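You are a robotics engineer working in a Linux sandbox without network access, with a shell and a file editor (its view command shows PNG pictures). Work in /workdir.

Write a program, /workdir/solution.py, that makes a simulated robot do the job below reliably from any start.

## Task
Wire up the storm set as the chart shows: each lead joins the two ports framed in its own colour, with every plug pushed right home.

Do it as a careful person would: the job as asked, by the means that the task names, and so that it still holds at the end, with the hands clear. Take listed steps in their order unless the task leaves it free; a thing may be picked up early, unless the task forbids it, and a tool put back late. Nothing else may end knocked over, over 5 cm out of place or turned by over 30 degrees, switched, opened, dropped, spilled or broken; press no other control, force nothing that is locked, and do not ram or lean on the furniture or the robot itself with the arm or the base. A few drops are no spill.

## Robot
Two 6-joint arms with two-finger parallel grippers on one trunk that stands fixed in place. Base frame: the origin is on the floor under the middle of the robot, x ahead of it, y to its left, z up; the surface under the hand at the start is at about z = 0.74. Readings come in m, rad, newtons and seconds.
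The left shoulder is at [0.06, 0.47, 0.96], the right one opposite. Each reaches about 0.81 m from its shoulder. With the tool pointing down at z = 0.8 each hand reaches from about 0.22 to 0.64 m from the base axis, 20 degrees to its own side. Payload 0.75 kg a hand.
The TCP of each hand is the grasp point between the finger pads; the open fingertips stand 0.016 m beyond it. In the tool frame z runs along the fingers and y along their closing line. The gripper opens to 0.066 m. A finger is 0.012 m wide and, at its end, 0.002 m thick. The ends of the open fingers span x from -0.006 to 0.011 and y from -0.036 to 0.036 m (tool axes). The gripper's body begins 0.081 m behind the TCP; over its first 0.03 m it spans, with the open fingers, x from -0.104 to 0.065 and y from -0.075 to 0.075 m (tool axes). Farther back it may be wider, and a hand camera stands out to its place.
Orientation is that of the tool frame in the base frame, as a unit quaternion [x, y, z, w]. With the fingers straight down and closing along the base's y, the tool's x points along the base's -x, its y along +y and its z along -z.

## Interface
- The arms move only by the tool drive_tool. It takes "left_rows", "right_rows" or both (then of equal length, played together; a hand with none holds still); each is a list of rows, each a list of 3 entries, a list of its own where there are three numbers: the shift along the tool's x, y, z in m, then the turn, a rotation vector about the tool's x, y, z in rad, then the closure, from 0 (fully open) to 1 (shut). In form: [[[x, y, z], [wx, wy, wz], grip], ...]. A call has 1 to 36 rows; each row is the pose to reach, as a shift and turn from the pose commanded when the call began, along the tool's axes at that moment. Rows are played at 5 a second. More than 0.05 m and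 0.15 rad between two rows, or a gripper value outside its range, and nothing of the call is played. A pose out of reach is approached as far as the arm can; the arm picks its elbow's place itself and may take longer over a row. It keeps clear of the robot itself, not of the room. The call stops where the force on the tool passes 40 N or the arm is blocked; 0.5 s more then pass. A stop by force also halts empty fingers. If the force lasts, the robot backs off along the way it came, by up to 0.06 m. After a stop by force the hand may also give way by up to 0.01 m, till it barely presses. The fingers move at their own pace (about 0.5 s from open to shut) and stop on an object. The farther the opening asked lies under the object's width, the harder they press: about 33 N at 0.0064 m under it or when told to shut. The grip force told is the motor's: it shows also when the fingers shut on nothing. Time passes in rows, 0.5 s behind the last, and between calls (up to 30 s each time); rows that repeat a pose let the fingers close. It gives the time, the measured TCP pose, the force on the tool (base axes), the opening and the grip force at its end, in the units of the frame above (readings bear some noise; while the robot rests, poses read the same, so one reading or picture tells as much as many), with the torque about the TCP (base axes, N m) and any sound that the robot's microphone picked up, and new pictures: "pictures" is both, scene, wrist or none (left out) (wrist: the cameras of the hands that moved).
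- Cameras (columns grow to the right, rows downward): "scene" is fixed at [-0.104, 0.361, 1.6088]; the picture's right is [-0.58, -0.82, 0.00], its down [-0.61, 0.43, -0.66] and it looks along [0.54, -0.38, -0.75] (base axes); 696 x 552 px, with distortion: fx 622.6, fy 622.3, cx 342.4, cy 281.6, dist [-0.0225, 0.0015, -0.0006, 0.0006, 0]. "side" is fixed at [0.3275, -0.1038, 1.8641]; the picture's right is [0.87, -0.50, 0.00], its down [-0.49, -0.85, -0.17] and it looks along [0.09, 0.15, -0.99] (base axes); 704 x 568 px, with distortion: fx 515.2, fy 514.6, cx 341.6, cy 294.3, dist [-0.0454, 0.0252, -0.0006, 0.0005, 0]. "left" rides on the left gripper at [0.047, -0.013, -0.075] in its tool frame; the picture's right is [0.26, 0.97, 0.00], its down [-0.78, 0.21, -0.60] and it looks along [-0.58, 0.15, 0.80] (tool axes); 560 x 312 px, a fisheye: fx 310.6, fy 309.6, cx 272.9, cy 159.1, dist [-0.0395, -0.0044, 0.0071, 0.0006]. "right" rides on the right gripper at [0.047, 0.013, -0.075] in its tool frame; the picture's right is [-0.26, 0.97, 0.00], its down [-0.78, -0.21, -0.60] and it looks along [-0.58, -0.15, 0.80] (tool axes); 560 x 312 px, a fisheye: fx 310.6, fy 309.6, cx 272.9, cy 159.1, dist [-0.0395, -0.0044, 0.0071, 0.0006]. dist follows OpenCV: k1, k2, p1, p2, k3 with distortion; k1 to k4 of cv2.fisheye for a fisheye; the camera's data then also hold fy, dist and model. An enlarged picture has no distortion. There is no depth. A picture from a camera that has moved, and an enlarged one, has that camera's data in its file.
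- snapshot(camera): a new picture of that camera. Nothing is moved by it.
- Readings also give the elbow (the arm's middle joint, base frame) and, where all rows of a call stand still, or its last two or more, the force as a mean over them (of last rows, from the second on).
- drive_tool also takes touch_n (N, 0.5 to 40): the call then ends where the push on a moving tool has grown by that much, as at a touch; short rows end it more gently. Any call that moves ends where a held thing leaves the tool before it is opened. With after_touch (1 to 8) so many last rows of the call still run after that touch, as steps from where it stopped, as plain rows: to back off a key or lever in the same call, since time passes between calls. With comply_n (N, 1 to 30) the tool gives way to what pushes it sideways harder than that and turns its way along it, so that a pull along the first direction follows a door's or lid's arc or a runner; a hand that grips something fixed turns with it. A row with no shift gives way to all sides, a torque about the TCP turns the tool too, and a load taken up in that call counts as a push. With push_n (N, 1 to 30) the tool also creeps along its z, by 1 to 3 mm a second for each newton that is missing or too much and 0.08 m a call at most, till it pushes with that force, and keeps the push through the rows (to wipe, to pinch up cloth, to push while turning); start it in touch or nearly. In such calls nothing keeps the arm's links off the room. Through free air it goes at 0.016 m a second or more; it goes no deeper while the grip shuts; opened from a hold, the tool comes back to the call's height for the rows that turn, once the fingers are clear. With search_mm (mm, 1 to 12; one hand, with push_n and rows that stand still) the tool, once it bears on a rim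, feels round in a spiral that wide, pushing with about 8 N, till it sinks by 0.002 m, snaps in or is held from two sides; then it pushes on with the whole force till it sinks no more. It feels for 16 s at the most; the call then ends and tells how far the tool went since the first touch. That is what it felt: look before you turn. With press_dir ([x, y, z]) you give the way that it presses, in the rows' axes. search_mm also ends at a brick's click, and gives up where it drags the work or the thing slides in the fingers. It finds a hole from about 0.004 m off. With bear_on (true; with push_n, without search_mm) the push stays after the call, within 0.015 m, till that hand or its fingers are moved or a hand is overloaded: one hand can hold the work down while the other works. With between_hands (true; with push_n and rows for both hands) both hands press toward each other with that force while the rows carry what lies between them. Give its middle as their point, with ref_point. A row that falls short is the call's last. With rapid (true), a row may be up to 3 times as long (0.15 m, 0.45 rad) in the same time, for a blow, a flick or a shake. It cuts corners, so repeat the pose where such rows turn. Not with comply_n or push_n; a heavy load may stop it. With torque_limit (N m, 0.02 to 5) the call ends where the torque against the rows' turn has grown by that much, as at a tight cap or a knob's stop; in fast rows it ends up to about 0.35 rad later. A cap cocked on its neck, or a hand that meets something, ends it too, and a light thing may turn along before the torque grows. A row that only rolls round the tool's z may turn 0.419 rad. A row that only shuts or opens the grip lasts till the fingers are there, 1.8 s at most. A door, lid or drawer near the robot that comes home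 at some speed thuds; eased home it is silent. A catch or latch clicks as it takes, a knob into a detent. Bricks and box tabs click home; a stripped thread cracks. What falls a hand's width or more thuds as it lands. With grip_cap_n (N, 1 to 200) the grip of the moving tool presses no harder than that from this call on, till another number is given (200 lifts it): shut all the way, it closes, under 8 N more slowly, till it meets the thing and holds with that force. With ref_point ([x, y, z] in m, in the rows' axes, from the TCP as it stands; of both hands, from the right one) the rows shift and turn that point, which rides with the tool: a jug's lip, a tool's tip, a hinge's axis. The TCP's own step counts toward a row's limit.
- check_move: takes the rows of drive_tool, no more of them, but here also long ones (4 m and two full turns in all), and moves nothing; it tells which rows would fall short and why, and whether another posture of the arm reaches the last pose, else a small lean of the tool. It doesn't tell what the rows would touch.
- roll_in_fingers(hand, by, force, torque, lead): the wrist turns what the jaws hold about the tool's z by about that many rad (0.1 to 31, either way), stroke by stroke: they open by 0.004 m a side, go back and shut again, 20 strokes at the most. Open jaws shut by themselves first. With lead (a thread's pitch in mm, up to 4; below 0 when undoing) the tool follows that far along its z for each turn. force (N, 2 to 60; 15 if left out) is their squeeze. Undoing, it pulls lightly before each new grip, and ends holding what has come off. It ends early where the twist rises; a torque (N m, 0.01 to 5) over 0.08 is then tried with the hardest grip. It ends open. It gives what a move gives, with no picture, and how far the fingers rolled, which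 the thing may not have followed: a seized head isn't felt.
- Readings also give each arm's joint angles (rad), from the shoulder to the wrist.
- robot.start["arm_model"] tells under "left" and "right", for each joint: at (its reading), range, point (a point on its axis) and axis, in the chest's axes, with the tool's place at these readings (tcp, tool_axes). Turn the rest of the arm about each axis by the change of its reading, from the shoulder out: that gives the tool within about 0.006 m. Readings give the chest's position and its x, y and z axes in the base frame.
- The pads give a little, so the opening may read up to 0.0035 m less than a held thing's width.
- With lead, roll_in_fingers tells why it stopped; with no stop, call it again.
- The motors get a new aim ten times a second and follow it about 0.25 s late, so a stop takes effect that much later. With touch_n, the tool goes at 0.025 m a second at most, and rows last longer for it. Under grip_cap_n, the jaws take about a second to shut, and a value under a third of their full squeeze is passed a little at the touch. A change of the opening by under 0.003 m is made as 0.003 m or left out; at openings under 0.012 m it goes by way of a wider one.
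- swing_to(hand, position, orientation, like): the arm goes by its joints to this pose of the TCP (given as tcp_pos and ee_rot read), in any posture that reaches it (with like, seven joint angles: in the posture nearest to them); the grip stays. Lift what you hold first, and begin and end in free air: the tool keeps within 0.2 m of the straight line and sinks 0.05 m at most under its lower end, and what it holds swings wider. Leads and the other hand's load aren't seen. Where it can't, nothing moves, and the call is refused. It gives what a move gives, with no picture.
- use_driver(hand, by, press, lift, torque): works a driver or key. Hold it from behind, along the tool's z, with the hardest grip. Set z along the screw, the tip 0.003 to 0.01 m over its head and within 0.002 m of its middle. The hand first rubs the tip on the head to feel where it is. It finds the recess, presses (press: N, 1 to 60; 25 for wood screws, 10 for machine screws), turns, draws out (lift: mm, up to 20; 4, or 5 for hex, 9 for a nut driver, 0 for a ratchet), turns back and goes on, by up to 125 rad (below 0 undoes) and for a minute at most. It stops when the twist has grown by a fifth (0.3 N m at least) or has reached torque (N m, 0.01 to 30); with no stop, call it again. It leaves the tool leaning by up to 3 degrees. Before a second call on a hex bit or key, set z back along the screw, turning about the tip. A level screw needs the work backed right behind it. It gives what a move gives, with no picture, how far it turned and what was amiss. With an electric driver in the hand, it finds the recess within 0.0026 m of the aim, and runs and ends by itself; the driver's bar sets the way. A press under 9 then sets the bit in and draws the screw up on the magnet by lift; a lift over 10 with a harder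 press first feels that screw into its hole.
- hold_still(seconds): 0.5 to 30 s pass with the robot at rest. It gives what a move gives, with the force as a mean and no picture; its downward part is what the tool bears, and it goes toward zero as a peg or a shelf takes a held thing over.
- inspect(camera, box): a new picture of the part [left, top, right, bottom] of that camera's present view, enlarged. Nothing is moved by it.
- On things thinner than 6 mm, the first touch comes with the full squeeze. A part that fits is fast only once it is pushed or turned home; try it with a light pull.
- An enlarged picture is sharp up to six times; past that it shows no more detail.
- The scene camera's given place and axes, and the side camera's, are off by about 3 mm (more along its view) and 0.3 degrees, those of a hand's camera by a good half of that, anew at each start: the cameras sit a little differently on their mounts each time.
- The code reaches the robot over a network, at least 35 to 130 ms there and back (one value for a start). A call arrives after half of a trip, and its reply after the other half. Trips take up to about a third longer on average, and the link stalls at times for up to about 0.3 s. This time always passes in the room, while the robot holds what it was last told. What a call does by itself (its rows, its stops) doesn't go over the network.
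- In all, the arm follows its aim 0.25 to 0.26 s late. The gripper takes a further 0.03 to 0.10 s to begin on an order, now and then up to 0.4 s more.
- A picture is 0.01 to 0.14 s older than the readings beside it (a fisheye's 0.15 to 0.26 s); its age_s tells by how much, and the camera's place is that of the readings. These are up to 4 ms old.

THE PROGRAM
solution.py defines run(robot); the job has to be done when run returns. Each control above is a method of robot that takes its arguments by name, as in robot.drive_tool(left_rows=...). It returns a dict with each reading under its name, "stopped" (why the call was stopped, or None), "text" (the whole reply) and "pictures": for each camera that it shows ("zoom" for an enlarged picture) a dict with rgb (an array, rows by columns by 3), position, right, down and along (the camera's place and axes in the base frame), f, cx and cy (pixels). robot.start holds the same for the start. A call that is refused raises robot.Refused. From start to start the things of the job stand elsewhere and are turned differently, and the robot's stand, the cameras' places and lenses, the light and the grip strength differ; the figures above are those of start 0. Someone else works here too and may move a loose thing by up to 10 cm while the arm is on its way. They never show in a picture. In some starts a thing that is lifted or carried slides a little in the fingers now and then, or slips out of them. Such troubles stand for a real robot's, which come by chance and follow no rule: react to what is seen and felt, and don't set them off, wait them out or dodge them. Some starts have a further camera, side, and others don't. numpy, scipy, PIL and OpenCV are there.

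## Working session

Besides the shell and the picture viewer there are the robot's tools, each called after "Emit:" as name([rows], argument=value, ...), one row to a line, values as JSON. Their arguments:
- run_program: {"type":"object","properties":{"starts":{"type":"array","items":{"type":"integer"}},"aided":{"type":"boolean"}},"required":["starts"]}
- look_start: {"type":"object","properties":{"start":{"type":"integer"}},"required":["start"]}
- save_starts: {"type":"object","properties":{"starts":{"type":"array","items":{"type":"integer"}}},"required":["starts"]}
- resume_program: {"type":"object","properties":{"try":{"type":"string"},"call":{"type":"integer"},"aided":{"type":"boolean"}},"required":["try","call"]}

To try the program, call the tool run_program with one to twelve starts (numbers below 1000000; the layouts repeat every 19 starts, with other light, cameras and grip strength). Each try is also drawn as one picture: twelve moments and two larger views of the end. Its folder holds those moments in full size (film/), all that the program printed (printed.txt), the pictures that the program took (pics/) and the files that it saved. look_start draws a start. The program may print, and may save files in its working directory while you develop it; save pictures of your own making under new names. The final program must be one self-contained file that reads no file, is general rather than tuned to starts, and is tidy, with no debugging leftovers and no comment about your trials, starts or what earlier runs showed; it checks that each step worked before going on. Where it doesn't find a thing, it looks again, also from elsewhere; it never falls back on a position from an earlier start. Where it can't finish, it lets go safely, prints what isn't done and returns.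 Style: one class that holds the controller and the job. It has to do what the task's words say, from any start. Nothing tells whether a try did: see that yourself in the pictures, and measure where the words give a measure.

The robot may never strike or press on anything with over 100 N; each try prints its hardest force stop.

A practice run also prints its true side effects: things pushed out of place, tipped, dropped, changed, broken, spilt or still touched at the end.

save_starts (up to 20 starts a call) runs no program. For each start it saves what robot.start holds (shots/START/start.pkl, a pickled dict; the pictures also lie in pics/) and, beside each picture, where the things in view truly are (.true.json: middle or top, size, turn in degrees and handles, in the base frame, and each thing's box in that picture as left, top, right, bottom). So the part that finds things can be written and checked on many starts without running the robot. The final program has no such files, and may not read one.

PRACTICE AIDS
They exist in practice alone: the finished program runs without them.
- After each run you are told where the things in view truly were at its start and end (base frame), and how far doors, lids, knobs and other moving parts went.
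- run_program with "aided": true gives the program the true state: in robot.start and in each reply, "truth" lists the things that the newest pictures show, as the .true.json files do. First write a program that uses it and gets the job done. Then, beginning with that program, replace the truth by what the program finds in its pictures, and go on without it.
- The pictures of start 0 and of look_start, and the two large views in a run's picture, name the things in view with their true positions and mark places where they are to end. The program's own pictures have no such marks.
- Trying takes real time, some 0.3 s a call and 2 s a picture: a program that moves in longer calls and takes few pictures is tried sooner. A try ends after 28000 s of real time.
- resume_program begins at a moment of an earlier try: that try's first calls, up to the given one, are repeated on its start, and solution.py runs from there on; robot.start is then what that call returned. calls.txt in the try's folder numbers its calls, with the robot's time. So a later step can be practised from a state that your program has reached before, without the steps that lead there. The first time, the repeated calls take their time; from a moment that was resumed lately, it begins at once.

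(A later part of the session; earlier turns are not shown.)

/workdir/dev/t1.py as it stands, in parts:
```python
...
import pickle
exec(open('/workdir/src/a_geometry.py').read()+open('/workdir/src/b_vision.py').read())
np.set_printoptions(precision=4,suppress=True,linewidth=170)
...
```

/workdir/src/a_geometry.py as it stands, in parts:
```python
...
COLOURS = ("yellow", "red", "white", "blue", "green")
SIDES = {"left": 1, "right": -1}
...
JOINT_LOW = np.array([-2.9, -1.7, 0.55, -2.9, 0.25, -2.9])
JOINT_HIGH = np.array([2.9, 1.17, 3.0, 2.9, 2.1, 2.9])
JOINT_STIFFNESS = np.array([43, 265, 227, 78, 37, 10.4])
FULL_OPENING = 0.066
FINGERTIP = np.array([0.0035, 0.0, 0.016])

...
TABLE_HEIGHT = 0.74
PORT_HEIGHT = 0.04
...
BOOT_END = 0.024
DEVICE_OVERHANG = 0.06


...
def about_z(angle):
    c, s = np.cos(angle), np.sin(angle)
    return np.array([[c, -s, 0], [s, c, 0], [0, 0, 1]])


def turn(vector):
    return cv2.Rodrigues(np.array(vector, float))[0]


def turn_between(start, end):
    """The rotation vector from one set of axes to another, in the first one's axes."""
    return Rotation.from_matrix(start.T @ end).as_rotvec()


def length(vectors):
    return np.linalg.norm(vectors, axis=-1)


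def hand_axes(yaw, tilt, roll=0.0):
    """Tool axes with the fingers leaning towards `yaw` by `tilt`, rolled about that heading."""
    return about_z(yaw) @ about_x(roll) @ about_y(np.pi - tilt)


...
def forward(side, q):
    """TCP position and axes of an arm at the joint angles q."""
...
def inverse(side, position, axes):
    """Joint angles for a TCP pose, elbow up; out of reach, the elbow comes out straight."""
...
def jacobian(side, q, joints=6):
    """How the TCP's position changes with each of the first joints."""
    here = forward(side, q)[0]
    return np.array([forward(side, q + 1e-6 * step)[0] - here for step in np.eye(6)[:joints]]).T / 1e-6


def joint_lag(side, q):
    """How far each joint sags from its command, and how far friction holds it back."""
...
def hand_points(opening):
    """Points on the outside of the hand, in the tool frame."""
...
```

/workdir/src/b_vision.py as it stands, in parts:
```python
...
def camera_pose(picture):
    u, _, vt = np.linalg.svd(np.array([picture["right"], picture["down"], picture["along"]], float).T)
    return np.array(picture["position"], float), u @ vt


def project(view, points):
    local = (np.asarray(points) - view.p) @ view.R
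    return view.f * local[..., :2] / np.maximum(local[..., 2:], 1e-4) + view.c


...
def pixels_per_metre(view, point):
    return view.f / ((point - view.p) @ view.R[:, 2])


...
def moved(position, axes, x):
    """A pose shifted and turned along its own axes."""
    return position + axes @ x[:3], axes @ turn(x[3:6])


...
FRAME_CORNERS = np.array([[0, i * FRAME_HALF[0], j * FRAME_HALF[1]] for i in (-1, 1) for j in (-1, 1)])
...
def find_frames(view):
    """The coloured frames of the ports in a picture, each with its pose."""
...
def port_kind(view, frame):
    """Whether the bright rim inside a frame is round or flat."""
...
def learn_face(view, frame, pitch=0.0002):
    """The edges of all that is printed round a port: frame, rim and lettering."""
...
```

View /workdir/v/m.png

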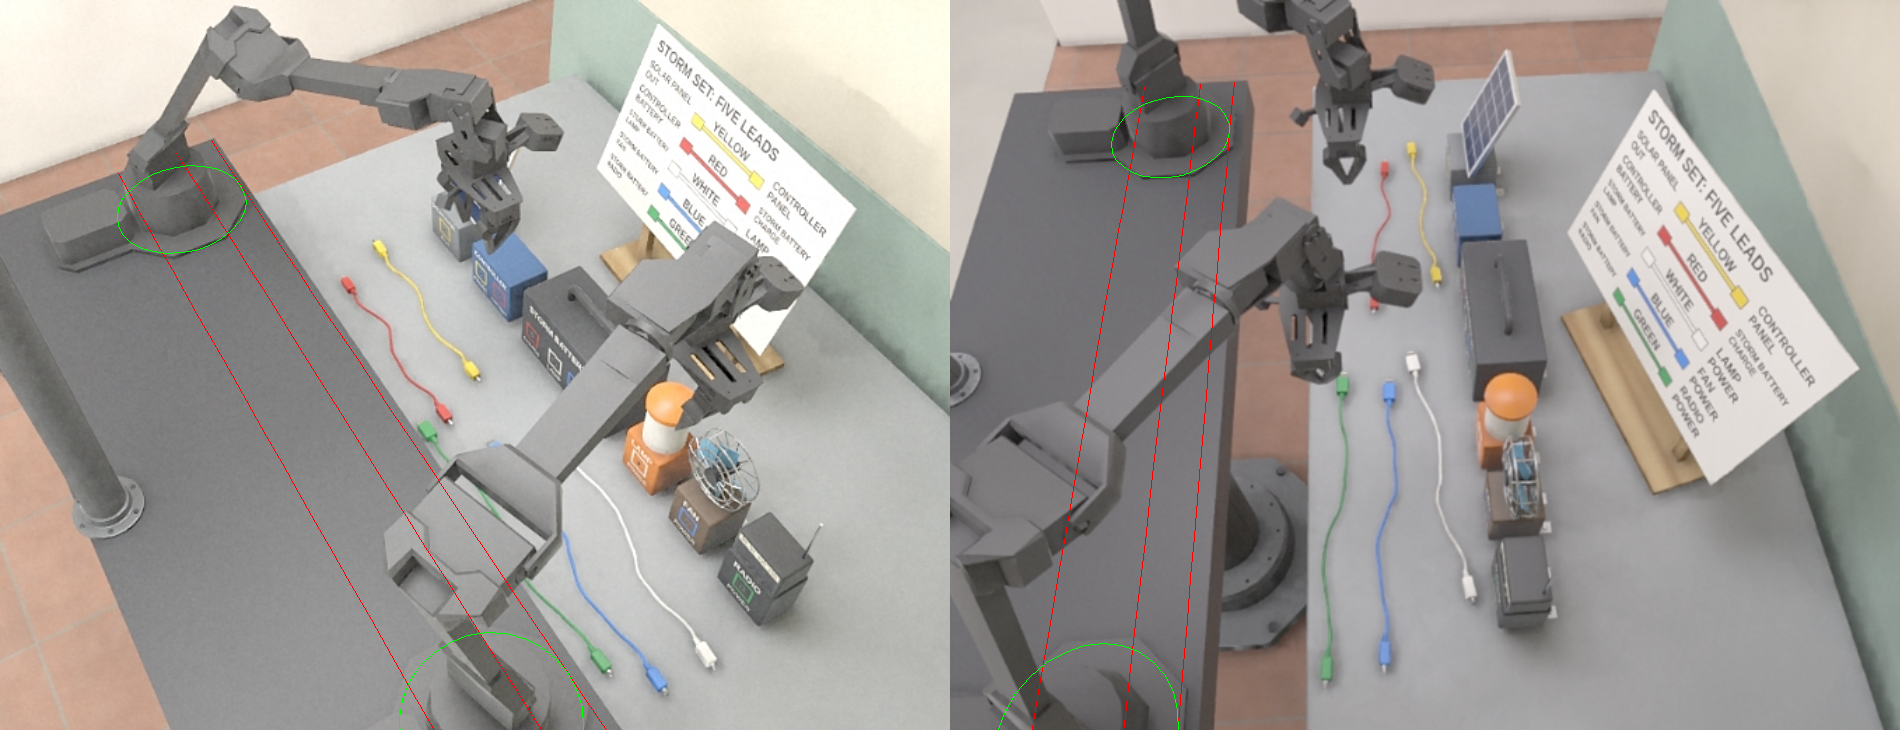

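```bash
cd /workdir; python3 - <<'E'
s=open('src/a_geometry.py').read()
s=s.replace('''FULL_OPENING = 0.066
''','''JOINT_COMFORT = np.array([0.2, 0.2, 0.4, 0.3, 0.35, 0.3])
STAND_FRONT, STAND_TOP, ARM_BASE_RADIUS = 0.175, 0.84, 0.075
FULL_OPENING = 0.066
''').replace("DEVICE_OVERHANG = 0.06\n","DEVICE_OVERHANG, DEVICE_HEIGHT = 0.06, 0.19\n")
open('src/a_geometry.py','w').write(s)
s=open('src/b_vision.py').read()
open('src/b_vision.py','w').write(s)
E
cat > src/d_arms.py <<'E'


class StormSet:
    """The controller of both arms and the job that they do."""

    def __init__(self, robot):
        self.robot = robot
        self.reading = robot.start
        self.arms = {}
        for hand, side in SIDES.items():
            p, R = self.read_pose(hand)
            picture = robot.start["pictures"][hand]
            camera_p, camera_R = camera_pose(picture)
            self.arms[hand] = Record(side=side, command=(p, R), adrift=True, opening=FULL_OPENING, lens=picture,
                                     mount=(R.T @ (camera_p - p), R.T @ camera_R), errors=np.zeros(12),
                                     bias=np.zeros(6))
        self.row = None
        self.table = TABLE_HEIGHT
        self.ports = []
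        self.sightings = []
        self.plugs = []
        self.spans = {}
        self.grid = self.clutter = None

    # ------------------------------------------------------------ moving the arms

    def read_pose(self, hand):
        return (np.array(self.reading[hand + "_tcp_pos"], float),
                Rotation.from_quat(self.reading[hand + "_ee_rot"]).as_matrix())

    def joints(self, hand):
        """An arm's joint angles, with the calibrated errors of their readings taken out."""
        arm = self.arms[hand]
        return inverse(arm.side, *self.read_pose(hand)) + arm.errors[:6]

    def pose(self, hand):
        return forward(SIDES[hand], self.joints(hand))

    def grip_width(self, hand):
        return self.reading[hand + "_gripper_width"]

    def swing(self, hand, position, axes):
        """Go to a pose in free air, which also makes sure of what the arm is commanded to."""
        arm = self.arms[hand]
        q = inverse(arm.side, position, axes) - arm.errors[:6]
        p, R = forward(arm.side, q)
        self.reading = self.robot.swing_to(hand=hand, position=p.tolist(), like=np.insert(q, 2, 0).tolist(),
                                           orientation=Rotation.from_matrix(R).as_quat().tolist())
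        arm.command, arm.adrift = (p, R), False
        self.check_stop([hand])

    def check_stop(self, hands):
        if self.reading["stopped"]:
            for hand in hands:
                self.arms[hand].command, self.arms[hand].adrift = self.read_pose(hand), True
            raise RuntimeError(self.reading["stopped"])

    def play(self, commands, hold=0):
        """Send each hand through its commanded poses, and rest at the last for `hold` rows."""
        count = max(map(len, commands.values())) + hold
        for first in range(0, count, 36):
            rows = {}
            for hand, poses in commands.items():
                arm = self.arms[hand]
                part = [poses[min(i, len(poses) - 1)] for i in range(first, min(first + 36, count))]
                here, axes = arm.command
                rows[hand + "_rows"] = [[(axes.T @ (p - here)).tolist(), turn_between(axes, R).tolist(),
                                         1 - arm.opening / FULL_OPENING] for p, R in part]
            self.reading = self.robot.drive_tool(**rows)
            for hand, poses in commands.items():
                self.arms[hand].command = poses[min(first + 35, len(poses) - 1)]
            self.check_stop(commands)

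    def commands_for(self, hand, path, force=None):
        """The poses to command so that the soft joints really follow a path, pushing with a force."""
        arm = self.arms[hand]
        before, last = self.joints(hand), inverse(arm.side, *arm.command)
        poses = [arm.command]
        for q in path:
            sag, friction = joint_lag(arm.side, q)
            aim = q - arm.errors[:6] - arm.bias - sag + friction * np.clip((q - before) * len(path) / 0.002, -1, 1)
            if force is not None:
                aim += jacobian(arm.side, q).T @ force / JOINT_STIFFNESS
            for parts in range(1, 100):
                steps = [forward(arm.side, between) for between in np.linspace(last, aim, parts + 1)[1:]]
                if all(length(b[0] - a[0]) < 0.049 and length(turn_between(a[1], b[1])) < 0.147
                       for a, b in zip(poses[-1:] + steps, steps)):
                    break
            poses += steps
            before, last = q, aim
        return poses[1:]

    def follow(self, paths, hold=0, force=None):
        """Follow joint paths; in free air, what is left over corrects the next command."""
        starts = {hand: self.joints(hand) for hand in paths}
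        self.play({hand: self.commands_for(hand, path, force) for hand, path in paths.items()}, hold)
        if force is None:
            for hand, path in paths.items():
                arm, q = self.arms[hand], self.joints(hand)
                arm.bias = np.clip(arm.bias + 0.5 * (q - path[-1]) * (abs(q - starts[hand]) > 0.004), -0.008, 0.008)

    def move(self, hand, position, axes, pace=0.02, hold=0, force=None):
        """Move the TCP in a straight line, by `pace` a row at most."""
        here, now = self.pose(hand)
        spin = turn_between(now, axes)
        count = int(max(length(position - here) / pace, length(spin) / 0.08)) + 1
        path = [inverse(SIDES[hand], here + (position - here) * share, now @ turn(spin * share))
                for share in np.arange(1, count + 1) / count]
        self.follow({hand: path}, hold, force)

    def set_fingers(self, hand, opening):
        self.arms[hand].opening = opening
        self.play({hand: [self.arms[hand].command]}, hold=1)

    def route(self, hand, position, axes):
        """A joint path to a pose that keeps the TCP near the straight line and the hand in free air."""
        arm = self.arms[hand]
        shape = hand_points(max(arm.opening, self.grip_width(hand)))
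        ends = [self.joints(hand), inverse(arm.side, position, axes)]
        poses = [forward(arm.side, q) for q in ends]

        def gaps(p, R):
            points = shape @ R.T + p
            floor = np.where(points[:, 0] < STAND_FRONT, STAND_TOP - 0.03, self.table)
            return np.array([self.distance_to_row(points).min(), (points[:, 2] - floor).min()])

        at_ends, path = [gaps(*pose) for pose in poses], [ends[0]]
        for share in np.linspace(0, 1, 25)[1:-1]:
            wanted = np.min([[0.02, 0.06], at_ends[0] + 0.2 * share, at_ends[1] + 0.2 * (1 - share)], axis=0)
            on_line = poses[0][0] + (poses[1][0] - poses[0][0]) * share
            q = ends[0] + (ends[1] - ends[0]) * share
            for _ in range(5):
                p, R = forward(arm.side, q)
                back, up = np.maximum(wanted - gaps(on_line, R), 0)
                slopes = jacobian(arm.side, q, 3)
                q[:3] += np.linalg.solve(slopes.T @ slopes + 1e-3 * np.eye(3),
                                         slopes.T @ (on_line - back * X + up * Z - p))
                q[:3] = np.clip(q[:3], JOINT_LOW[:3], JOINT_HIGH[:3])
            path.append(q)
        path = np.array(path + [ends[1]])
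        poses = [forward(arm.side, q) for q in path]
        rows = np.r_[0, np.cumsum([max(length(b[0] - a[0]) / 0.036, length(turn_between(a[1], b[1])) / 0.125,
                                       abs(step).max() / 0.18, 1e-6)
                                   for a, b, step in zip(poses, poses[1:], np.diff(path, axis=0))])]
        stations = np.linspace(0, rows[-1], int(rows[-1]) + 2)[1:]
        return np.array([np.interp(stations, rows, joint) for joint in path.T]).T

    def travel(self, goals, hold=2):
        """Take each hand through free air to its goal, and check that it got there."""
        for attempt in range(2):
            for hand in goals:
                if self.arms[hand].adrift:
                    p, R = self.pose(hand)
                    self.swing(hand, p + 0.015 * Z, R)
            self.follow({hand: self.route(hand, *goal) for hand, goal in goals.items()}, hold)
            for hand, (position, axes) in goals.items():
                p, R = self.pose(hand)
                self.arms[hand].adrift = length(p - position) > 0.009 or length(turn_between(R, axes)) > 0.06
            if not any(self.arms[hand].adrift for hand in goals):
                return
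        raise RuntimeError("an arm did not get where it was sent")

    # ------------------------------------------------------------ where a hand can be

    def distance_to_row(self, points):
        return (self.row.p - points) @ self.row.R[:, 0]

    def strain(self, hand, position, axes):
        """How near a pose brings an arm to its limits: 0 is at ease, infinite is beyond them."""
        arm = self.arms[hand]
        q = inverse(arm.side, position, axes)
        room = np.minimum(q - arm.errors[:6] - JOINT_LOW, JOINT_HIGH - q + arm.errors[:6])
        return np.inf if room.min() < 0 else np.sum(np.clip(1 - room / JOINT_COMFORT, 0, 1) ** 2)
E
cat > src/e_survey.py <<'E'

    # ------------------------------------------------------------ looking

    def place_camera(self, hand, q, errors):
        """Where a hand's camera is when its arm's joints read q."""
        p, R = forward(SIDES[hand], q + errors[:6])
        mount_p, mount_R = self.arms[hand].mount
        return moved(p + R @ mount_p, R @ mount_R, errors[6:])

    def look(self, hand, target=None, radius=None):
        """An enlarged picture from a hand's camera: of all between the fingers, or round a target."""
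        arm = self.arms[hand]
        height, width = arm.lens["rgb"].shape[:2]
        centre, half = np.array([arm.lens["cx"], arm.lens["cy"]]), height // 2 - 2
        if target is not None:
            p, R = self.place_camera(hand, self.joints(hand) - arm.errors[:6], arm.errors)
            sight = (target - p) @ R
            aside = max(length(sight[:2]), 1e-9)
            centre = centre + arm.lens["f"] * np.arctan2(aside, sight[2]) * sight[:2] / aside
            half = int(np.clip(arm.lens["f"] * np.arctan2(radius, length(sight)), 40, half))
        left, top = np.clip(centre - half, 0, [width - 2 * half, height - 2 * half]).astype(int).tolist()
        picture = self.robot.inspect(camera=hand, box=[left, top, left + 2 * half, top + 2 * half])["pictures"]["zoom"]
        p, R = camera_pose(picture)
        axes = R @ arm.mount[1].T
        view = Record(hand=hand, rgb=picture["rgb"], f=picture["f"], c=np.array([picture["cx"], picture["cy"]]),
                      q=inverse(arm.side, p - axes @ arm.mount[0], axes), opening=self.grip_width(hand))
        return self.placed(view)

    def placed(self, view):
        view.p, view.R = self.place_camera(view.hand, view.q, self.arms[view.hand].errors)
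        return view

    def overhead(self, hand, y):
        """The pose from which a hand sees the table round y, from its front edge to the devices."""
        x = max(self.row.p[0] - 0.2, STAND_FRONT + 0.075)
        tilt = np.arctan2(self.row.p[0] - 0.06 - x, 0.27) - np.radians(36)
        return np.array([x, y - 0.035 * SIDES[hand], self.table + 0.2]), hand_axes(0, tilt)

    def parked(self, hand):
        return self.overhead(hand, 0.46 * SIDES[hand])

    def sweep(self, shift=0.0):
        """Pictures of the whole table."""
        views = []
        for left, right in ((0.09, -0.46), (0.275, -0.275), (0.46, -0.09)):
            self.arms["left"].opening = self.arms["right"].opening = FULL_OPENING
            self.travel({"left": self.overhead("left", left + shift), "right": self.overhead("right", right - shift)})
            views += [self.look(hand) for hand in SIDES]
        return views

    # ------------------------------------------------------------ finding the ports

    def note_frames(self, view):
        for frame in find_frames(view):
            if self.row and abs(self.distance_to_row(frame.p)) > 0.06:
                continue
            port = next((port for port in self.ports
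                         if port.colour == frame.colour and abs(port.p[1] - frame.p[1]) < 0.045), None)
            if port is None:
                port = Record(colour=frame.colour, p=frame.p, R=np.eye(3), kind=None, face=None, filled=False,
                              failures=0)
                self.ports.append(port)
            self.sightings.append(Record(view=view, port=port, corners=frame.corners))

    def calibrate(self):
        """Find the errors of the joints' readings and of the cameras' mounts together with the ports' places.

        All frames lie in one upright plane at one height, and must look so from every posture.
        """
        def unpack(x):
            axes = about_z(x[26])
            return {"left": x[:12], "right": x[12:24]}, Record(p=np.array([x[24], 0, x[25]]), R=axes), x[27:]

        def misses(x):
            errors, row, places = unpack(x)
            places = {id(port): place for port, place in zip(self.ports, places)}
            cameras, result = {}, [(x[:27] - expected) / spread]
            for seen in self.sightings:
                view = seen.view
                if id(view) not in cameras:
                    p, R = self.place_camera(view.hand, view.q, errors[view.hand])
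                    cameras[id(view)] = Record(p=p, R=R, f=view.f, c=view.c)
                corners = (FRAME_CORNERS + places[id(seen.port)] * Y) @ row.R.T + row.p
                miss = project(cameras[id(view)], corners) - seen.corners
                result += [miss.mean(0) / (0.0025 * view.f), (miss - miss.mean(0)).ravel() / (0.2 + 0.0002 * view.f)]
            return np.concatenate(result)

        expected = np.r_[np.zeros(25), TABLE_HEIGHT + PORT_HEIGHT, 0]
        spread = np.r_[np.tile([0.02, 0.012, 0.012, 0.04, 0.04, 0.06] + [0.002] * 3 + [0.004] * 3, 2), 100, 0.002, 0.01]
        start = np.r_[self.arms["left"].errors, self.arms["right"].errors, self.row.p[[0, 2]], 0,
                      [port.p[1] for port in self.ports]]
        fit = least_squares(misses, start, loss="soft_l1", x_scale=0.01, ftol=1e-4, max_nfev=25)
        errors, self.row, places = unpack(fit.x)
        self.table = self.row.p[2] - PORT_HEIGHT
        for hand, arm in self.arms.items():
            arm.errors = errors[hand]
        for port, place in zip(self.ports, places):
            port.p, port.R = self.row.p + place * self.row.R[:, 1], self.row.R

    def find_row(self):
        """Look ahead from well back until some frames show where the devices stand."""
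        for y, height, tilt in ((0.17, 0.17, 15), (0.3, 0.15, 25), (0.12, 0.2, 0), (0.24, 0.13, 32)):
            for hand, side in SIDES.items():
                self.swing(hand, np.array([0.28, y * side, TABLE_HEIGHT + height]), hand_axes(0, np.radians(tilt)))
            self.play({hand: [arm.command] for hand, arm in self.arms.items()})
            for hand in SIDES:
                self.note_frames(self.look(hand))
            if len(self.ports) >= 2:
                face = np.median([port.p[0] for port in self.ports])
                self.row = Record(p=np.array([face, 0, TABLE_HEIGHT + PORT_HEIGHT]), R=np.eye(3))
                return
        raise RuntimeError("no ports were found")

    def look_along_row(self, stations):
        """Look at the row from closer by; each station is a place along it and a heading."""
        for y, yaw in stations:
            self.travel({hand: (np.array([self.row.p[0] - 0.13, y * side, self.table + 0.12]),
                                hand_axes(np.radians(yaw) * side, np.radians(15))) for hand, side in SIDES.items()})
            for hand in SIDES:
                self.note_frames(self.look(hand))
        self.calibrate()

    def ways_in(self, port):
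        """The hands and their axes with which a port can be reached, easiest first."""
        ways = []
        for hand in SIDES:
            for tilt in (40, 47):
                for roll in (0,) if port.kind != "round" else (0, -15, 15, -30, 30):
                    axes = port.R @ hand_axes(0, np.radians(tilt), np.radians(roll))
                    strain = max(self.strain(hand, port.p - back * port.R[:, 0] + 0.01 * Z, axes)
                                 for back in (0.018, 0.07))
                    if strain < np.inf:
                        ways.append(Record(hand=hand, tilt=np.radians(tilt), roll=np.radians(roll), axes=axes,
                                           cost=strain + abs(roll) / 75 + (tilt - 40) / 25))
        return sorted(ways, key=lambda way: way.cost)

    def study_ports(self):
        """Look at each port from where its plug will come, to learn its kind and how its face looks."""
        visits = {hand: [] for hand in SIDES}
        for port in sorted(self.ports, key=lambda port: -port.p[1]):
            if port.face is None:
                poses = [(hand, port.p - 0.075 * X + 0.025 * Z, hand_axes(0, np.radians(tilt), np.radians(roll)))
                         for tilt, roll in ((40, 0), (35, 20), (35, -20), (10, 0)) for hand in SIDES]
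                hand, *pose = min(poses, key=lambda pose: round(self.strain(*pose), 1))
                visits[hand].append((port, pose))
        close_ups = []
        while any(visits.values()):
            now = {hand: queue.pop(0) for hand, queue in visits.items() if queue}
            self.travel({hand: now[hand][1] if hand in now else self.parked(hand) for hand in SIDES})
            for hand, (port, _) in now.items():
                close_ups.append((port, self.look(hand, port.p, 0.048)))
                self.note_frames(close_ups[-1][1])
        self.calibrate()
        for port, view in close_ups:
            for frame in find_frames(self.placed(view)):
                if frame.colour == port.colour and length(frame.p - port.p) < 0.005:
                    port.kind, port.face = port_kind(view, frame), learn_face(view, frame)

    def missing_colours(self, ports):
        return [colour for colour in COLOURS if sum(port.colour == colour for port in ports) != 2]

    def find_ports(self):
        """Find all ports and calibrate the arms on them; returns pictures of the table taken on the way."""
        self.find_row()
        views = self.sweep()
        for view in views:
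            self.note_frames(view)
        self.look_along_row([(0.36, -40), (0.2, 45)])
        for stations in ([(0.14, -35), (0.26, 0), (0.42, 0)], [(0.2, -20), (0.34, 20)], []):
            self.study_ports()
            self.ports = [port for port in self.ports if port.face is not None]
            self.sightings = [seen for seen in self.sightings if seen.port.face is not None]
            if not stations or not self.missing_colours(self.ports):
                break
            self.look_along_row(stations)
        return [self.placed(view) for view in views]
E
cat > dev/harness.py <<'E'


import pickle, time, traceback
np.set_printoptions(precision=4, suppress=True, linewidth=200)
class Tap:
    def __init__(s, robot): s._r=robot; s.start=robot.start; s.Refused=robot.Refused; s.log=[]; s.real=0; s.job=None
    def __getattr__(s, name):
        def call(**k):
            t=time.time(); o=getattr(s._r,name)(**k); s.real+=time.time()-t
            s.log.append(dict(call=(name,k),**{a:b for a,b in o.items() if a!='pictures'})); return o
        return call
VIEWS=[]; NOTES=open('notes.txt','w')
def note(*a): print(*a,file=NOTES,flush=True)
class Dev(StormSet):
    def look(s,*a,**k):
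        v=StormSet.look(s,*a,**k); v.call=len(s.robot.log); v.truth=s.robot.log[-1].get('truth'); v.tag=traceback.extract_stack()[-2].name; v.target=a[1:]; v.tool=s.pose(v.hand); VIEWS.append(v); return v
    def calibrate(s):
        t=time.time(); StormSet.calibrate(s)
        note('calib',len(s.sightings),'row',s.row.p,'yaw %.2f'%np.degrees(s.row.R[1,0]),'%.1fs'%(time.time()-t))
        for h,a in s.arms.items(): note('   ',h,np.degrees(a.errors[:6]).round(1),(a.errors[6:9]*1e3).round(1),np.degrees(a.errors[9:]).round(2))
        e=[(project(s.placed(Record(**vars(k.view))),FRAME_CORNERS@k.port.R.T+k.port.p)-k.corners).mean(0)/pixels_per_metre(k.view,k.port.p)*1e3 for k in s.sightings]
        note('    mm',length(np.array(e)).round(1)); note('    ',[(p.colour,round(float(p.p[1]),3)) for p in sorted(s.ports,key=lambda p:-p.p[1])])
def state(job): return {k:v for k,v in vars(job).items() if k!='robot'}
def dump(job,tap,t0):
    pickle.dump(dict(log=tap.log,views=VIEWS,state=state(job),start=tap.start),open('log.pkl','wb'))
    print('real %.0f robot-calls %.0f cpu %.0f calls %d pics %d'%(time.time()-t0,tap.real,time.process_time(),len(tap.log),len(VIEWS)))
E
cat > dev/run_survey.py <<'E'
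def run(robot):
    t0=time.time(); tap=Tap(robot); job=Dev(tap)
    try:
        job.find_ports()
        print('face %.3f'%job.row.p[0],' '.join('%s%s%.0f'%(p.colour[0],p.kind[0],p.p[1]*1e3) for p in sorted(job.ports,key=lambda p:-p.p[1])))
        job.travel({h:job.parked(h) for h in SIDES})
    finally: dump(job,tap,t0)
E
cat src/a_geometry.py src/b_vision.py src/d_arms.py src/e_survey.py dev/harness.py dev/run_survey.py > solution.py; python3 -c "
import os; os.chdir('/tmp'); exec(open('/workdir/solution.py').read())"
```

```text
(no output)
```

```bash
cd /workdir; ls; ls src dev runs; cat src/a_geometry.py
```

```text
dev
pics
runs
shots
solution.py
src
start0
v
dev:
__pycache__
a1.py
a2.py
a3.py
a4.py
a5.py
a6.py
a7.py
a8.py
a9.py
b1.py
b2.py
b3.py
b4.py
b5.py
b6.py
b7.py
base.py
cam.py
ctl.py
frames.py
harness.py
head.py
kin.py
mont.py
run_survey.py
sil.py
t1.py
track.py
truth.py

runs:
002_start0
003_start0
004_start0
005_start0
005_start1
005_start3
005_start5
005_start7
005_start9
006_start0
007_start0
008_start0
009_start0

src:
a_geometry.py
b_vision.py
d_arms.py
e_survey.py
"""Wire up the storm set: plug every lead into the two ports framed in its colour.

The hand cameras find the ports' frames, which also serve to calibrate both arms. Each
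plug is then found on the table, fetched to a free spot if it can't be taken where it
lies, steered into its port by sight and pushed until it snaps home.
"""
from types import SimpleNamespace as Record

import cv2
import numpy as np
from scipy.optimize import least_squares
from scipy.spatial.transform import Rotation

COLOURS = ("yellow", "red", "white", "blue", "green")
SIDES = {"left": 1, "right": -1}
X, Y, Z = np.eye(3)

# The robot (m, rad, N).
SHOULDER = np.array([0.06, 0.47, 0.96])
UPPER_ARM, UPPER_ARM_BEND = np.hypot(0.05955, 0.3), np.arctan2(0.05955, 0.3)
FOREARM, HAND_LENGTH = 0.3, 0.2
JOINT_LOW = np.array([-2.9, -1.7, 0.55, -2.9, 0.25, -2.9])
JOINT_HIGH = np.array([2.9, 1.17, 3.0, 2.9, 2.1, 2.9])
JOINT_STIFFNESS = np.array([43, 265, 227, 78, 37, 10.4])
JOINT_COMFORT = np.array([0.2, 0.2, 0.4, 0.3, 0.35, 0.3])
STAND_FRONT, STAND_TOP, ARM_BASE_RADIUS = 0.175, 0.84, 0.075
FULL_OPENING = 0.066
FINGERTIP = np.array([0.0035, 0.0, 0.016])

# The storm set (m). A plug's x axis runs to its tip, a port's into its device.
TABLE_HEIGHT = 0.74
PORT_HEIGHT = 0.04
FRAME_HALF, FRAME_BAR = np.array([0.016, 0.015]), 0.003
BODY_HALF = {"round": np.array([0.014, 0.007, 0.007]), "flat": np.array([0.014, 0.009, 0.007])}
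BODY_ROUNDING = 0.0032
TIP_LENGTH = {"round": 0.010, "flat": 0.009}
BOOT_END = 0.024
DEVICE_OVERHANG, DEVICE_HEIGHT = 0.06, 0.19


# ---------------------------------------------------------------- geometry

def about_x(angle):
    c, s = np.cos(angle), np.sin(angle)
    return np.array([[1, 0, 0], [0, c, -s], [0, s, c]])


def about_y(angle):
    c, s = np.cos(angle), np.sin(angle)
    return np.array([[c, 0, s], [0, 1, 0], [-s, 0, c]])


def about_z(angle):
    c, s = np.cos(angle), np.sin(angle)
    return np.array([[c, -s, 0], [s, c, 0], [0, 0, 1]])


def turn(vector):
    return cv2.Rodrigues(np.array(vector, float))[0]


def turn_between(start, end):
    """The rotation vector from one set of axes to another, in the first one's axes."""
    return Rotation.from_matrix(start.T @ end).as_rotvec()


def length(vectors):
    return np.linalg.norm(vectors, axis=-1)


def hand_axes(yaw, tilt, roll=0.0):
    """Tool axes with the fingers leaning towards `yaw` by `tilt`, rolled about that heading."""
    return about_z(yaw) @ about_x(roll) @ about_y(np.pi - tilt)


def distance_to_segment(points, start, end):
    span = end - start
    along = np.clip((points - start) @ span / max(span @ span, 1e-12), 0, 1)
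    return length(points - start - np.multiply.outer(along, span))


def forward(side, q):
    """TCP position and axes of an arm at the joint angles q."""
    waist = about_z(-side * q[0])
    forearm = waist @ about_y(q[1] + q[2])
    axes = forearm @ about_z(-side * q[3]) @ about_y(q[4]) @ about_z(-side * q[5])
    elbow = SHOULDER * [1, side, 1] + UPPER_ARM * waist @ about_y(q[1] + UPPER_ARM_BEND)[:, 2]
    return elbow + FOREARM * forearm[:, 2] + HAND_LENGTH * axes[:, 2], axes


def inverse(side, position, axes):
    """Joint angles for a TCP pose, elbow up; out of reach, the elbow comes out straight."""
    wrist = position - HAND_LENGTH * axes[:, 2] - SHOULDER * [1, side, 1]
    waist = np.arctan2(wrist[1], wrist[0])
    cosine = (wrist @ wrist - UPPER_ARM ** 2 - FOREARM ** 2) / (2 * UPPER_ARM * FOREARM)
    bend = np.arccos(np.clip(cosine, -1, 1))
    upper = (np.arctan2(np.hypot(wrist[0], wrist[1]), wrist[2])
             - np.arctan2(FOREARM * np.sin(bend), UPPER_ARM + FOREARM * np.cos(bend)))
    rest = (about_z(waist) @ about_y(upper + bend)).T @ axes
    return np.array([-side * waist, upper - UPPER_ARM_BEND, bend + UPPER_ARM_BEND,
                     -side * np.arctan2(rest[1, 2], rest[0, 2]), np.arccos(np.clip(rest[2, 2], -1, 1)),
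                     -side * np.arctan2(rest[2, 1], -rest[2, 0])])


def jacobian(side, q, joints=6):
    """How the TCP's position changes with each of the first joints."""
    here = forward(side, q)[0]
    return np.array([forward(side, q + 1e-6 * step)[0] - here for step in np.eye(6)[:joints]]).T / 1e-6


def joint_lag(side, q):
    """How far each joint sags from its command, and how far friction holds it back."""
    pointing = about_z(side * q[0]) @ forward(side, q)[1][:, 2]
    load = np.array([1, np.sin(q[1] + UPPER_ARM_BEND), np.sin(q[1] + q[2]), pointing[0]])
    sag = [0, load @ [-2.5, 13.6, 18.9, -3.8], load @ [-3.0, 2.8, 7.3, 6.4], 2, 1, -1]
    friction = [4.2, load @ [6.3, 9.6, 7.2, 5.3], load @ [3.8, 1.7, 4.1, 0.1], 4, 4.4, 3.4]
    return np.array(sag) / 1000, np.array(friction) / 1000


def hand_points(opening):
    """Points on the outside of the hand, in the tool frame."""
    depth = np.r_[np.arange(0.016, -0.03, -0.004), -0.04, -0.05]
    levels = [-0.05, -0.03, 0.0, 0.016]
    edges = [np.interp(depth, levels, x) for x in ([-0.028, -0.021, -0.007, -0.001], [0.027, 0.018, 0.011, 0.008])]
    thickness = np.interp(depth, levels, [0.029, 0.025, 0.009, 0.002])
    fingers = [np.c_[x, opening / 2 + part * thickness, depth] for x in edges for part in (0.2, 1)]
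    rail = [[x, y, z] for x, z in ((-0.02, -0.075), (0.016, -0.075), (-0.03, -0.1), (0.026, -0.1))
            for y in (0.025, 0.05, 0.075)]
    camera = [[x, y, z] for x, z in ((0.055, -0.071), (0.065, -0.083)) for y in (0.008, 0.026)]
    block = [[-0.102, 0.023, -0.095], [-0.111, 0.023, -0.119], [-0.075, 0.023, -0.138]]
    wrist = [[x, 0.035, z] for x in (-0.035, 0.035) for z in (-0.15, -0.23)]
    half = np.vstack(fingers + [rail, camera, block, wrist])
    return np.vstack([half, half * [1, -1, 1]])


def rounded_box(half):
    """Points on the surface of a plug's body."""
    a, b = np.meshgrid(*[np.linspace(0, np.pi / 2, 6)] * 2)
    octant = np.stack([np.cos(a) * np.cos(b), np.sin(a) * np.cos(b), np.sin(b)], -1).reshape(-1, 3)
    corner = half - BODY_ROUNDING + BODY_ROUNDING * np.unique(octant.round(9), axis=0)
    return np.vstack([corner * [i, j, k] for i in (-1, 1) for j in (-1, 1) for k in (-1, 1)])


BODY_POINTS = {kind: rounded_box(half) for kind, half in BODY_HALF.items()}
```

```bash
cd /workdir; cat src/b_vision.py
```

```text
# ---------------------------------------------------------------- pictures

def camera_pose(picture):
    u, _, vt = np.linalg.svd(np.array([picture["right"], picture["down"], picture["along"]], float).T)
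    return np.array(picture["position"], float), u @ vt


def project(view, points):
    local = (np.asarray(points) - view.p) @ view.R
    return view.f * local[..., :2] / np.maximum(local[..., 2:], 1e-4) + view.c


def rays(view, pixels):
    return np.c_[(pixels - view.c) / view.f, np.ones(len(pixels))] @ view.R.T


def pixels_per_metre(view, point):
    return view.f / ((point - view.p) @ view.R[:, 2])


def inside(view, pixels, border=3):
    return ((pixels > border) & (pixels < np.array(view.rgb.shape[1::-1]) - 1 - border)).all(-1)


def sample(image, pixels):
    return cv2.remap(image, pixels.astype(np.float32), None, cv2.INTER_LINEAR, borderMode=cv2.BORDER_REPLICATE)


def blur(image, sigma):
    return cv2.GaussianBlur(image, (0, 0), sigma)


def colour_strength(rgb, colour):
    r, g, b = np.moveaxis(rgb.astype(np.float32), -1, 0)
    if colour == "yellow":
        return np.minimum(r, g) - b
    if colour == "red":
        return r - np.maximum(g, b)
    if colour == "green":
        return g - np.maximum(r, 0.8 * b)
    if colour == "blue":
        return b - 0.7 * r - 0.3 * g
    return np.minimum(np.minimum(r, g), b)


def colour_name(rgb):
    r, g, b = rgb
    if min(rgb) > 0.68 * max(rgb):
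        return "white"
    if b >= max(r, g):
        return "blue"
    return "red" if g < 0.62 * r else "yellow" if g < 1.15 * r else "green"


# ---------------------------------------------------------------- fitting outlines to edges

def fall_across(image, outline, pixels, reach):
    """How much the image falls across an outline; `pixels` has a column for each trial place."""
    step = outline.normals[:, None] * reach
    fall = sample(image, pixels - step) - sample(image, pixels + step)
    return fall if outline.hue is None else (fall * outline.hue[:, None]).sum(-1)


def best_shift(image, outline, x, span, width, enough):
    """The shift in pixels that lays an outline best on the image's edges, and their mean contrast."""
    steps = np.linspace(-span, span, 2 * int(np.ceil(span / width)) + 1)
    shifts = np.stack(np.meshgrid(steps, steps), -1).reshape(-1, 2)
    fall = fall_across(image, outline, outline.pixels(x)[:, None] + shifts, width)
    contrast = np.tanh(fall / enough).mean(0)
    return shifts[contrast.argmax()], contrast.max()


def nearest_edges(image, outline, pixels, reach):
    """Where the image falls most steeply across each point of an outline, and how steeply."""
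    steps = np.arange(-reach - 0.5, reach + 0.51, 0.5)
    places = pixels[:, None] + outline.normals[:, None] * steps[:, None]
    along = outline.normals[:, None, ::-1] * [-1, 1]
    fall = sum(fall_across(image, outline, places + k * along, 0.75) for k in (-1, 0, 1)) / 3
    peak = fall.argmax(1)
    index, row = np.clip(peak, 1, len(steps) - 2), np.arange(len(pixels))
    before, at, after = (fall[row, index + k] for k in (-1, 0, 1))
    offset = steps[index] + 0.5 * np.clip(0.5 * (before - after) / np.minimum(before - 2 * at + after, -1e-6), -1, 1)
    return pixels + outline.normals * offset[:, None], at * (peak == index)


def fit_outline(view, image, make_outline, start, expected, spread, reaches):
    """Fit the parameters of an outline to the image's edges, given what is expected of them."""
    x, spread = np.array(start, float), np.array(spread, float)
    for reach in reaches:
        outline = make_outline(x)
        pixels = outline.pixels(x)
        edges, strength = nearest_edges(image, outline, pixels, max(reach, 2))
        strength = strength / outline.strength
        usable = inside(view, pixels) & (strength > max(0.3 * np.percentile(strength, 80), 1e-6))
        if usable.sum() < 12:
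            return None
        for _ in range(3):
            pixels = outline.pixels(x)
            miss = ((edges - pixels) * outline.normals).sum(1)
            slopes = np.array([((outline.pixels(x + 1e-3 * step) - pixels) * outline.normals).sum(1)
                               for step in np.diag(spread)]).T / 1e-3
            noise = max(0.2, 1.5 * np.median(abs(miss[usable])))
            weight = usable / (1 + (miss / noise / 2) ** 2) ** 2 / noise ** 2 * min(1, 100 / usable.sum())
            x = x + spread * np.linalg.solve(slopes.T @ (slopes * weight[:, None]) + np.eye(len(x)),
                                             slopes.T @ (weight * miss) - (x - expected) / spread)
    return Record(x=x, noise=noise, share=np.mean(usable & (abs(miss) < max(1.0, reaches[-1] / 2))))


def moved(position, axes, x):
    """A pose shifted and turned along its own axes."""
    return position + axes @ x[:3], axes @ turn(x[3:6])


def flat_outline(view, position, axes, points, normals, hue=None, strength=1.0):
    """The outline of marks on a device's face: x moves the face and, if given, widens the marks."""
    def pixels(x, shift=0.0):
        p, R = moved(position, axes, x)
        return project(view, (points + normals * sum(x[6:]) + shift) @ R.T + p)

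    def make(x):
        along = pixels(x, 1e-4 * np.cross(normals, X)) - pixels(x)
        across = along[:, ::-1] * [-1, 1] / length(along)[:, None]
        across *= np.sign(((pixels(x, 1e-4 * normals) - pixels(x)) * across).sum(1))[:, None]
        return Record(pixels=pixels, normals=across, hue=hue, strength=strength)
    return make


def body_outline(view, kind, position, axes, count=120):
    """The silhouette of a plug's body, less the part that its boot covers: x moves the body."""
    def make(x):
        p, R = moved(position, axes, x)
        corners = project(view, BODY_POINTS[kind] @ R.T + p)
        hull = cv2.convexHull(corners.astype(np.float32), returnPoints=False)[:, 0]
        hull = np.r_[hull, hull[0]]
        sides = np.diff(corners[hull], axis=0)
        way = np.r_[0, np.cumsum(length(sides))]
        stations = (np.arange(count) + 0.5) / count * way[-1]
        points = np.array([np.interp(stations, way, column) for column in BODY_POINTS[kind][hull].T]).T
        normals = sides[np.searchsorted(way, stations) - 1][:, ::-1] * [1, -1]
        around = project(view, points @ R.T + p)
        normals *= (np.sign(((around - corners.mean(0)) * normals).sum(1)) / length(normals))[:, None]
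        boot = project(view, p - np.outer([BODY_HALF[kind][0], BOOT_END + 0.004], R[:, 0]))
        free = distance_to_segment(around, *boot) > 0.0038 * pixels_per_metre(view, p)

        def pixels(x):
            p, R = moved(position, axes, x)
            return project(view, points[free] @ R.T + p)
        return Record(pixels=pixels, normals=normals[free], hue=None, strength=1.0)
    return make


# ---------------------------------------------------------------- ports

def frame_edges():
    points, normals = [], []
    for half, outward in ((FRAME_HALF, 1), (FRAME_HALF - FRAME_BAR, -1)):
        for side in np.array([[1, 0], [0, 1], [-1, 0], [0, -1]]):
            for along in np.linspace(-0.011, 0.011, 14):
                points.append(np.r_[0, side * half + side[::-1] * along])
                normals.append(np.r_[0, side * outward])
    return np.array(points), np.array(normals, float)


FRAME_POINTS, FRAME_NORMALS = frame_edges()
FRAME_CORNERS = np.array([[0, i * FRAME_HALF[0], j * FRAME_HALF[1]] for i in (-1, 1) for j in (-1, 1)])


def hollow_quads(image, levels):
    """The corners of four-sided rings that stand out at any of these levels."""
    quads = []
    for level in levels:
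        contours, tree = cv2.findContours((image > level).astype(np.uint8), cv2.RETR_CCOMP, cv2.CHAIN_APPROX_NONE)
        for hole, (*_, parent) in zip(contours, tree[0] if contours else []):
            if parent < 0 or len(hole) < 40:
                continue
            ring = contours[parent]
            area = cv2.contourArea(ring)
            quad = cv2.approxPolyDP(ring, 0.04 * cv2.arcLength(ring, True), True)[:, 0]
            if (len(quad) == 4 and 0.4 < cv2.contourArea(hole) / area < 0.85 and cv2.contourArea(quad) > 0.85 * area
                    and all(length(quad.mean(0) - other.mean(0)) > 8 for other in quads)):
                quads.append(quad.astype(float))
    return quads


def find_frames(view):
    """The coloured frames of the ports in a picture, each with its pose."""
    frames = []
    for colour in COLOURS:
        image = blur(colour_strength(view.rgb, colour), 0.8)
        for quad in hollow_quads(image, range(40, 220, 22) if colour == "white" else (10, 16, 24, 35, 50, 70, 95)):
            sight = rays(view, quad)
            if (sight[:, 0] < 0.1).any():
                continue
            sight /= sight[:, :1]
            size = np.sqrt(cv2.contourArea(sight[:, 1:].astype(np.float32)))
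            guess = view.p + sight.mean(0) * FRAME_HALF.sum() / size
            if abs(guess[2] - TABLE_HEIGHT - PORT_HEIGHT) > 0.06:
                continue
            scale = pixels_per_metre(view, guess)
            fit = fit_outline(view, image, flat_outline(view, guess, np.eye(3), FRAME_POINTS, FRAME_NORMALS),
                              np.zeros(7), np.zeros(7), [0.03] * 3 + [0.15] * 3 + [0.0005],
                              scale * np.array([0.003, 0.002, 0.0012, 0.001, 0.0006]))
            if fit is None or fit.share < 0.8 or abs(fit.x[6]) > 0.0007 or length(fit.x[3:6]) > 0.3:
                continue
            p, R = moved(guess, np.eye(3), fit.x)
            bars = project(view, (FRAME_POINTS - FRAME_NORMALS * FRAME_BAR / 2) @ R.T + p)
            if colour_name(np.median(sample(view.rgb, bars[None])[0], 0)) == colour:
                frames.append(Record(colour=colour, p=p, R=R, corners=project(view, FRAME_CORNERS @ R.T + p)))
    return frames


def port_kind(view, frame):
    """Whether the bright rim inside a frame is round or flat."""
    angles = np.linspace(0, 2 * np.pi, 40)
    rims = {"round": 0.0036 * np.c_[0 * angles, np.cos(angles), np.sin(angles)],
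            "flat": np.array([[0, y, z] for y in (-0.0069, 0.0069) for z in np.linspace(-0.003, 0.003, 10)])}
    image = blur(colour_strength(view.rgb, "white"), 1.0)
    return max(rims, key=lambda kind: np.median(sample(image, project(view, rims[kind] @ frame.R.T + frame.p)[None])))


def learn_face(view, frame, pitch=0.0002):
    """The edges of all that is printed round a port: frame, rim and lettering."""
    z, y = np.meshgrid(np.arange(-0.033, 0.034, pitch), np.arange(-0.03, 0.03, pitch), indexing="ij")
    pixels = project(view, np.stack([0 * y, y, z], -1) @ frame.R.T + frame.p)
    image = blur(sample(np.sqrt(view.rgb.astype(np.float32)), pixels), 1.0)
    along_y, along_z = cv2.Sobel(image, -1, 1, 0) / 8, cv2.Sobel(image, -1, 0, 1) / 8
    angle = 0.5 * np.arctan2(2 * (along_y * along_z).sum(-1), (along_y ** 2 - along_z ** 2).sum(-1))
    normal = np.stack([np.cos(angle), np.sin(angle)], -1)
    rise = along_y * normal[..., :1] + along_z * normal[..., 1:]
    strength = length(rise)
    grid = np.stack(np.indices(strength.shape)[::-1], -1)
    before, after = sample(strength, grid - normal), sample(strength, grid + normal)
    edge = ((strength > np.maximum(before, 0.35)) & (strength >= after) & inside(view, pixels, 10)
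            & ((abs(y) < FRAME_HALF[0] + 0.0025) | (abs(z) > FRAME_HALF[1] + 0.003)))
    edge = tuple(index[::max(1, edge.sum() // 1200)] for index in np.nonzero(edge))
    shift = 0.5 * (before - after)[edge] / np.minimum((before - 2 * strength + after)[edge], -1e-6)
    normals = np.c_[0 * shift, normal[edge]]
    return Record(points=np.c_[0 * shift, y[edge], z[edge]] + normals * shift[:, None] * pitch, normals=normals,
                  hue=-rise[edge] / strength[edge][:, None], strength=strength[edge])


def track_port(view, port):
    """The pose of a port, from whatever of its surroundings shows between the fingers."""
    image = blur(np.sqrt(view.rgb.astype(np.float32)), 0.8)
    face, scale = port.face, pixels_per_metre(view, port.p)
    make = flat_outline(view, port.p, port.R, face.points, face.normals, face.hue, face.strength)
    shift, _ = best_shift(image, make(np.zeros(6)), np.zeros(6), 0.003 * scale, 0.0003 * scale, 1.5)
    start = np.r_[port.R.T @ view.R[:, :2] @ shift / scale, 0, 0, 0]
    fit = fit_outline(view, image, make, start, np.zeros(6), [0.001, 0.002, 0.002] + [0.004] * 3,
                      scale * np.array([0.0008, 0.0006, 0.0004]))
    return moved(port.p, port.R, fit.x) if fit and fit.share > 0.12 else None
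```

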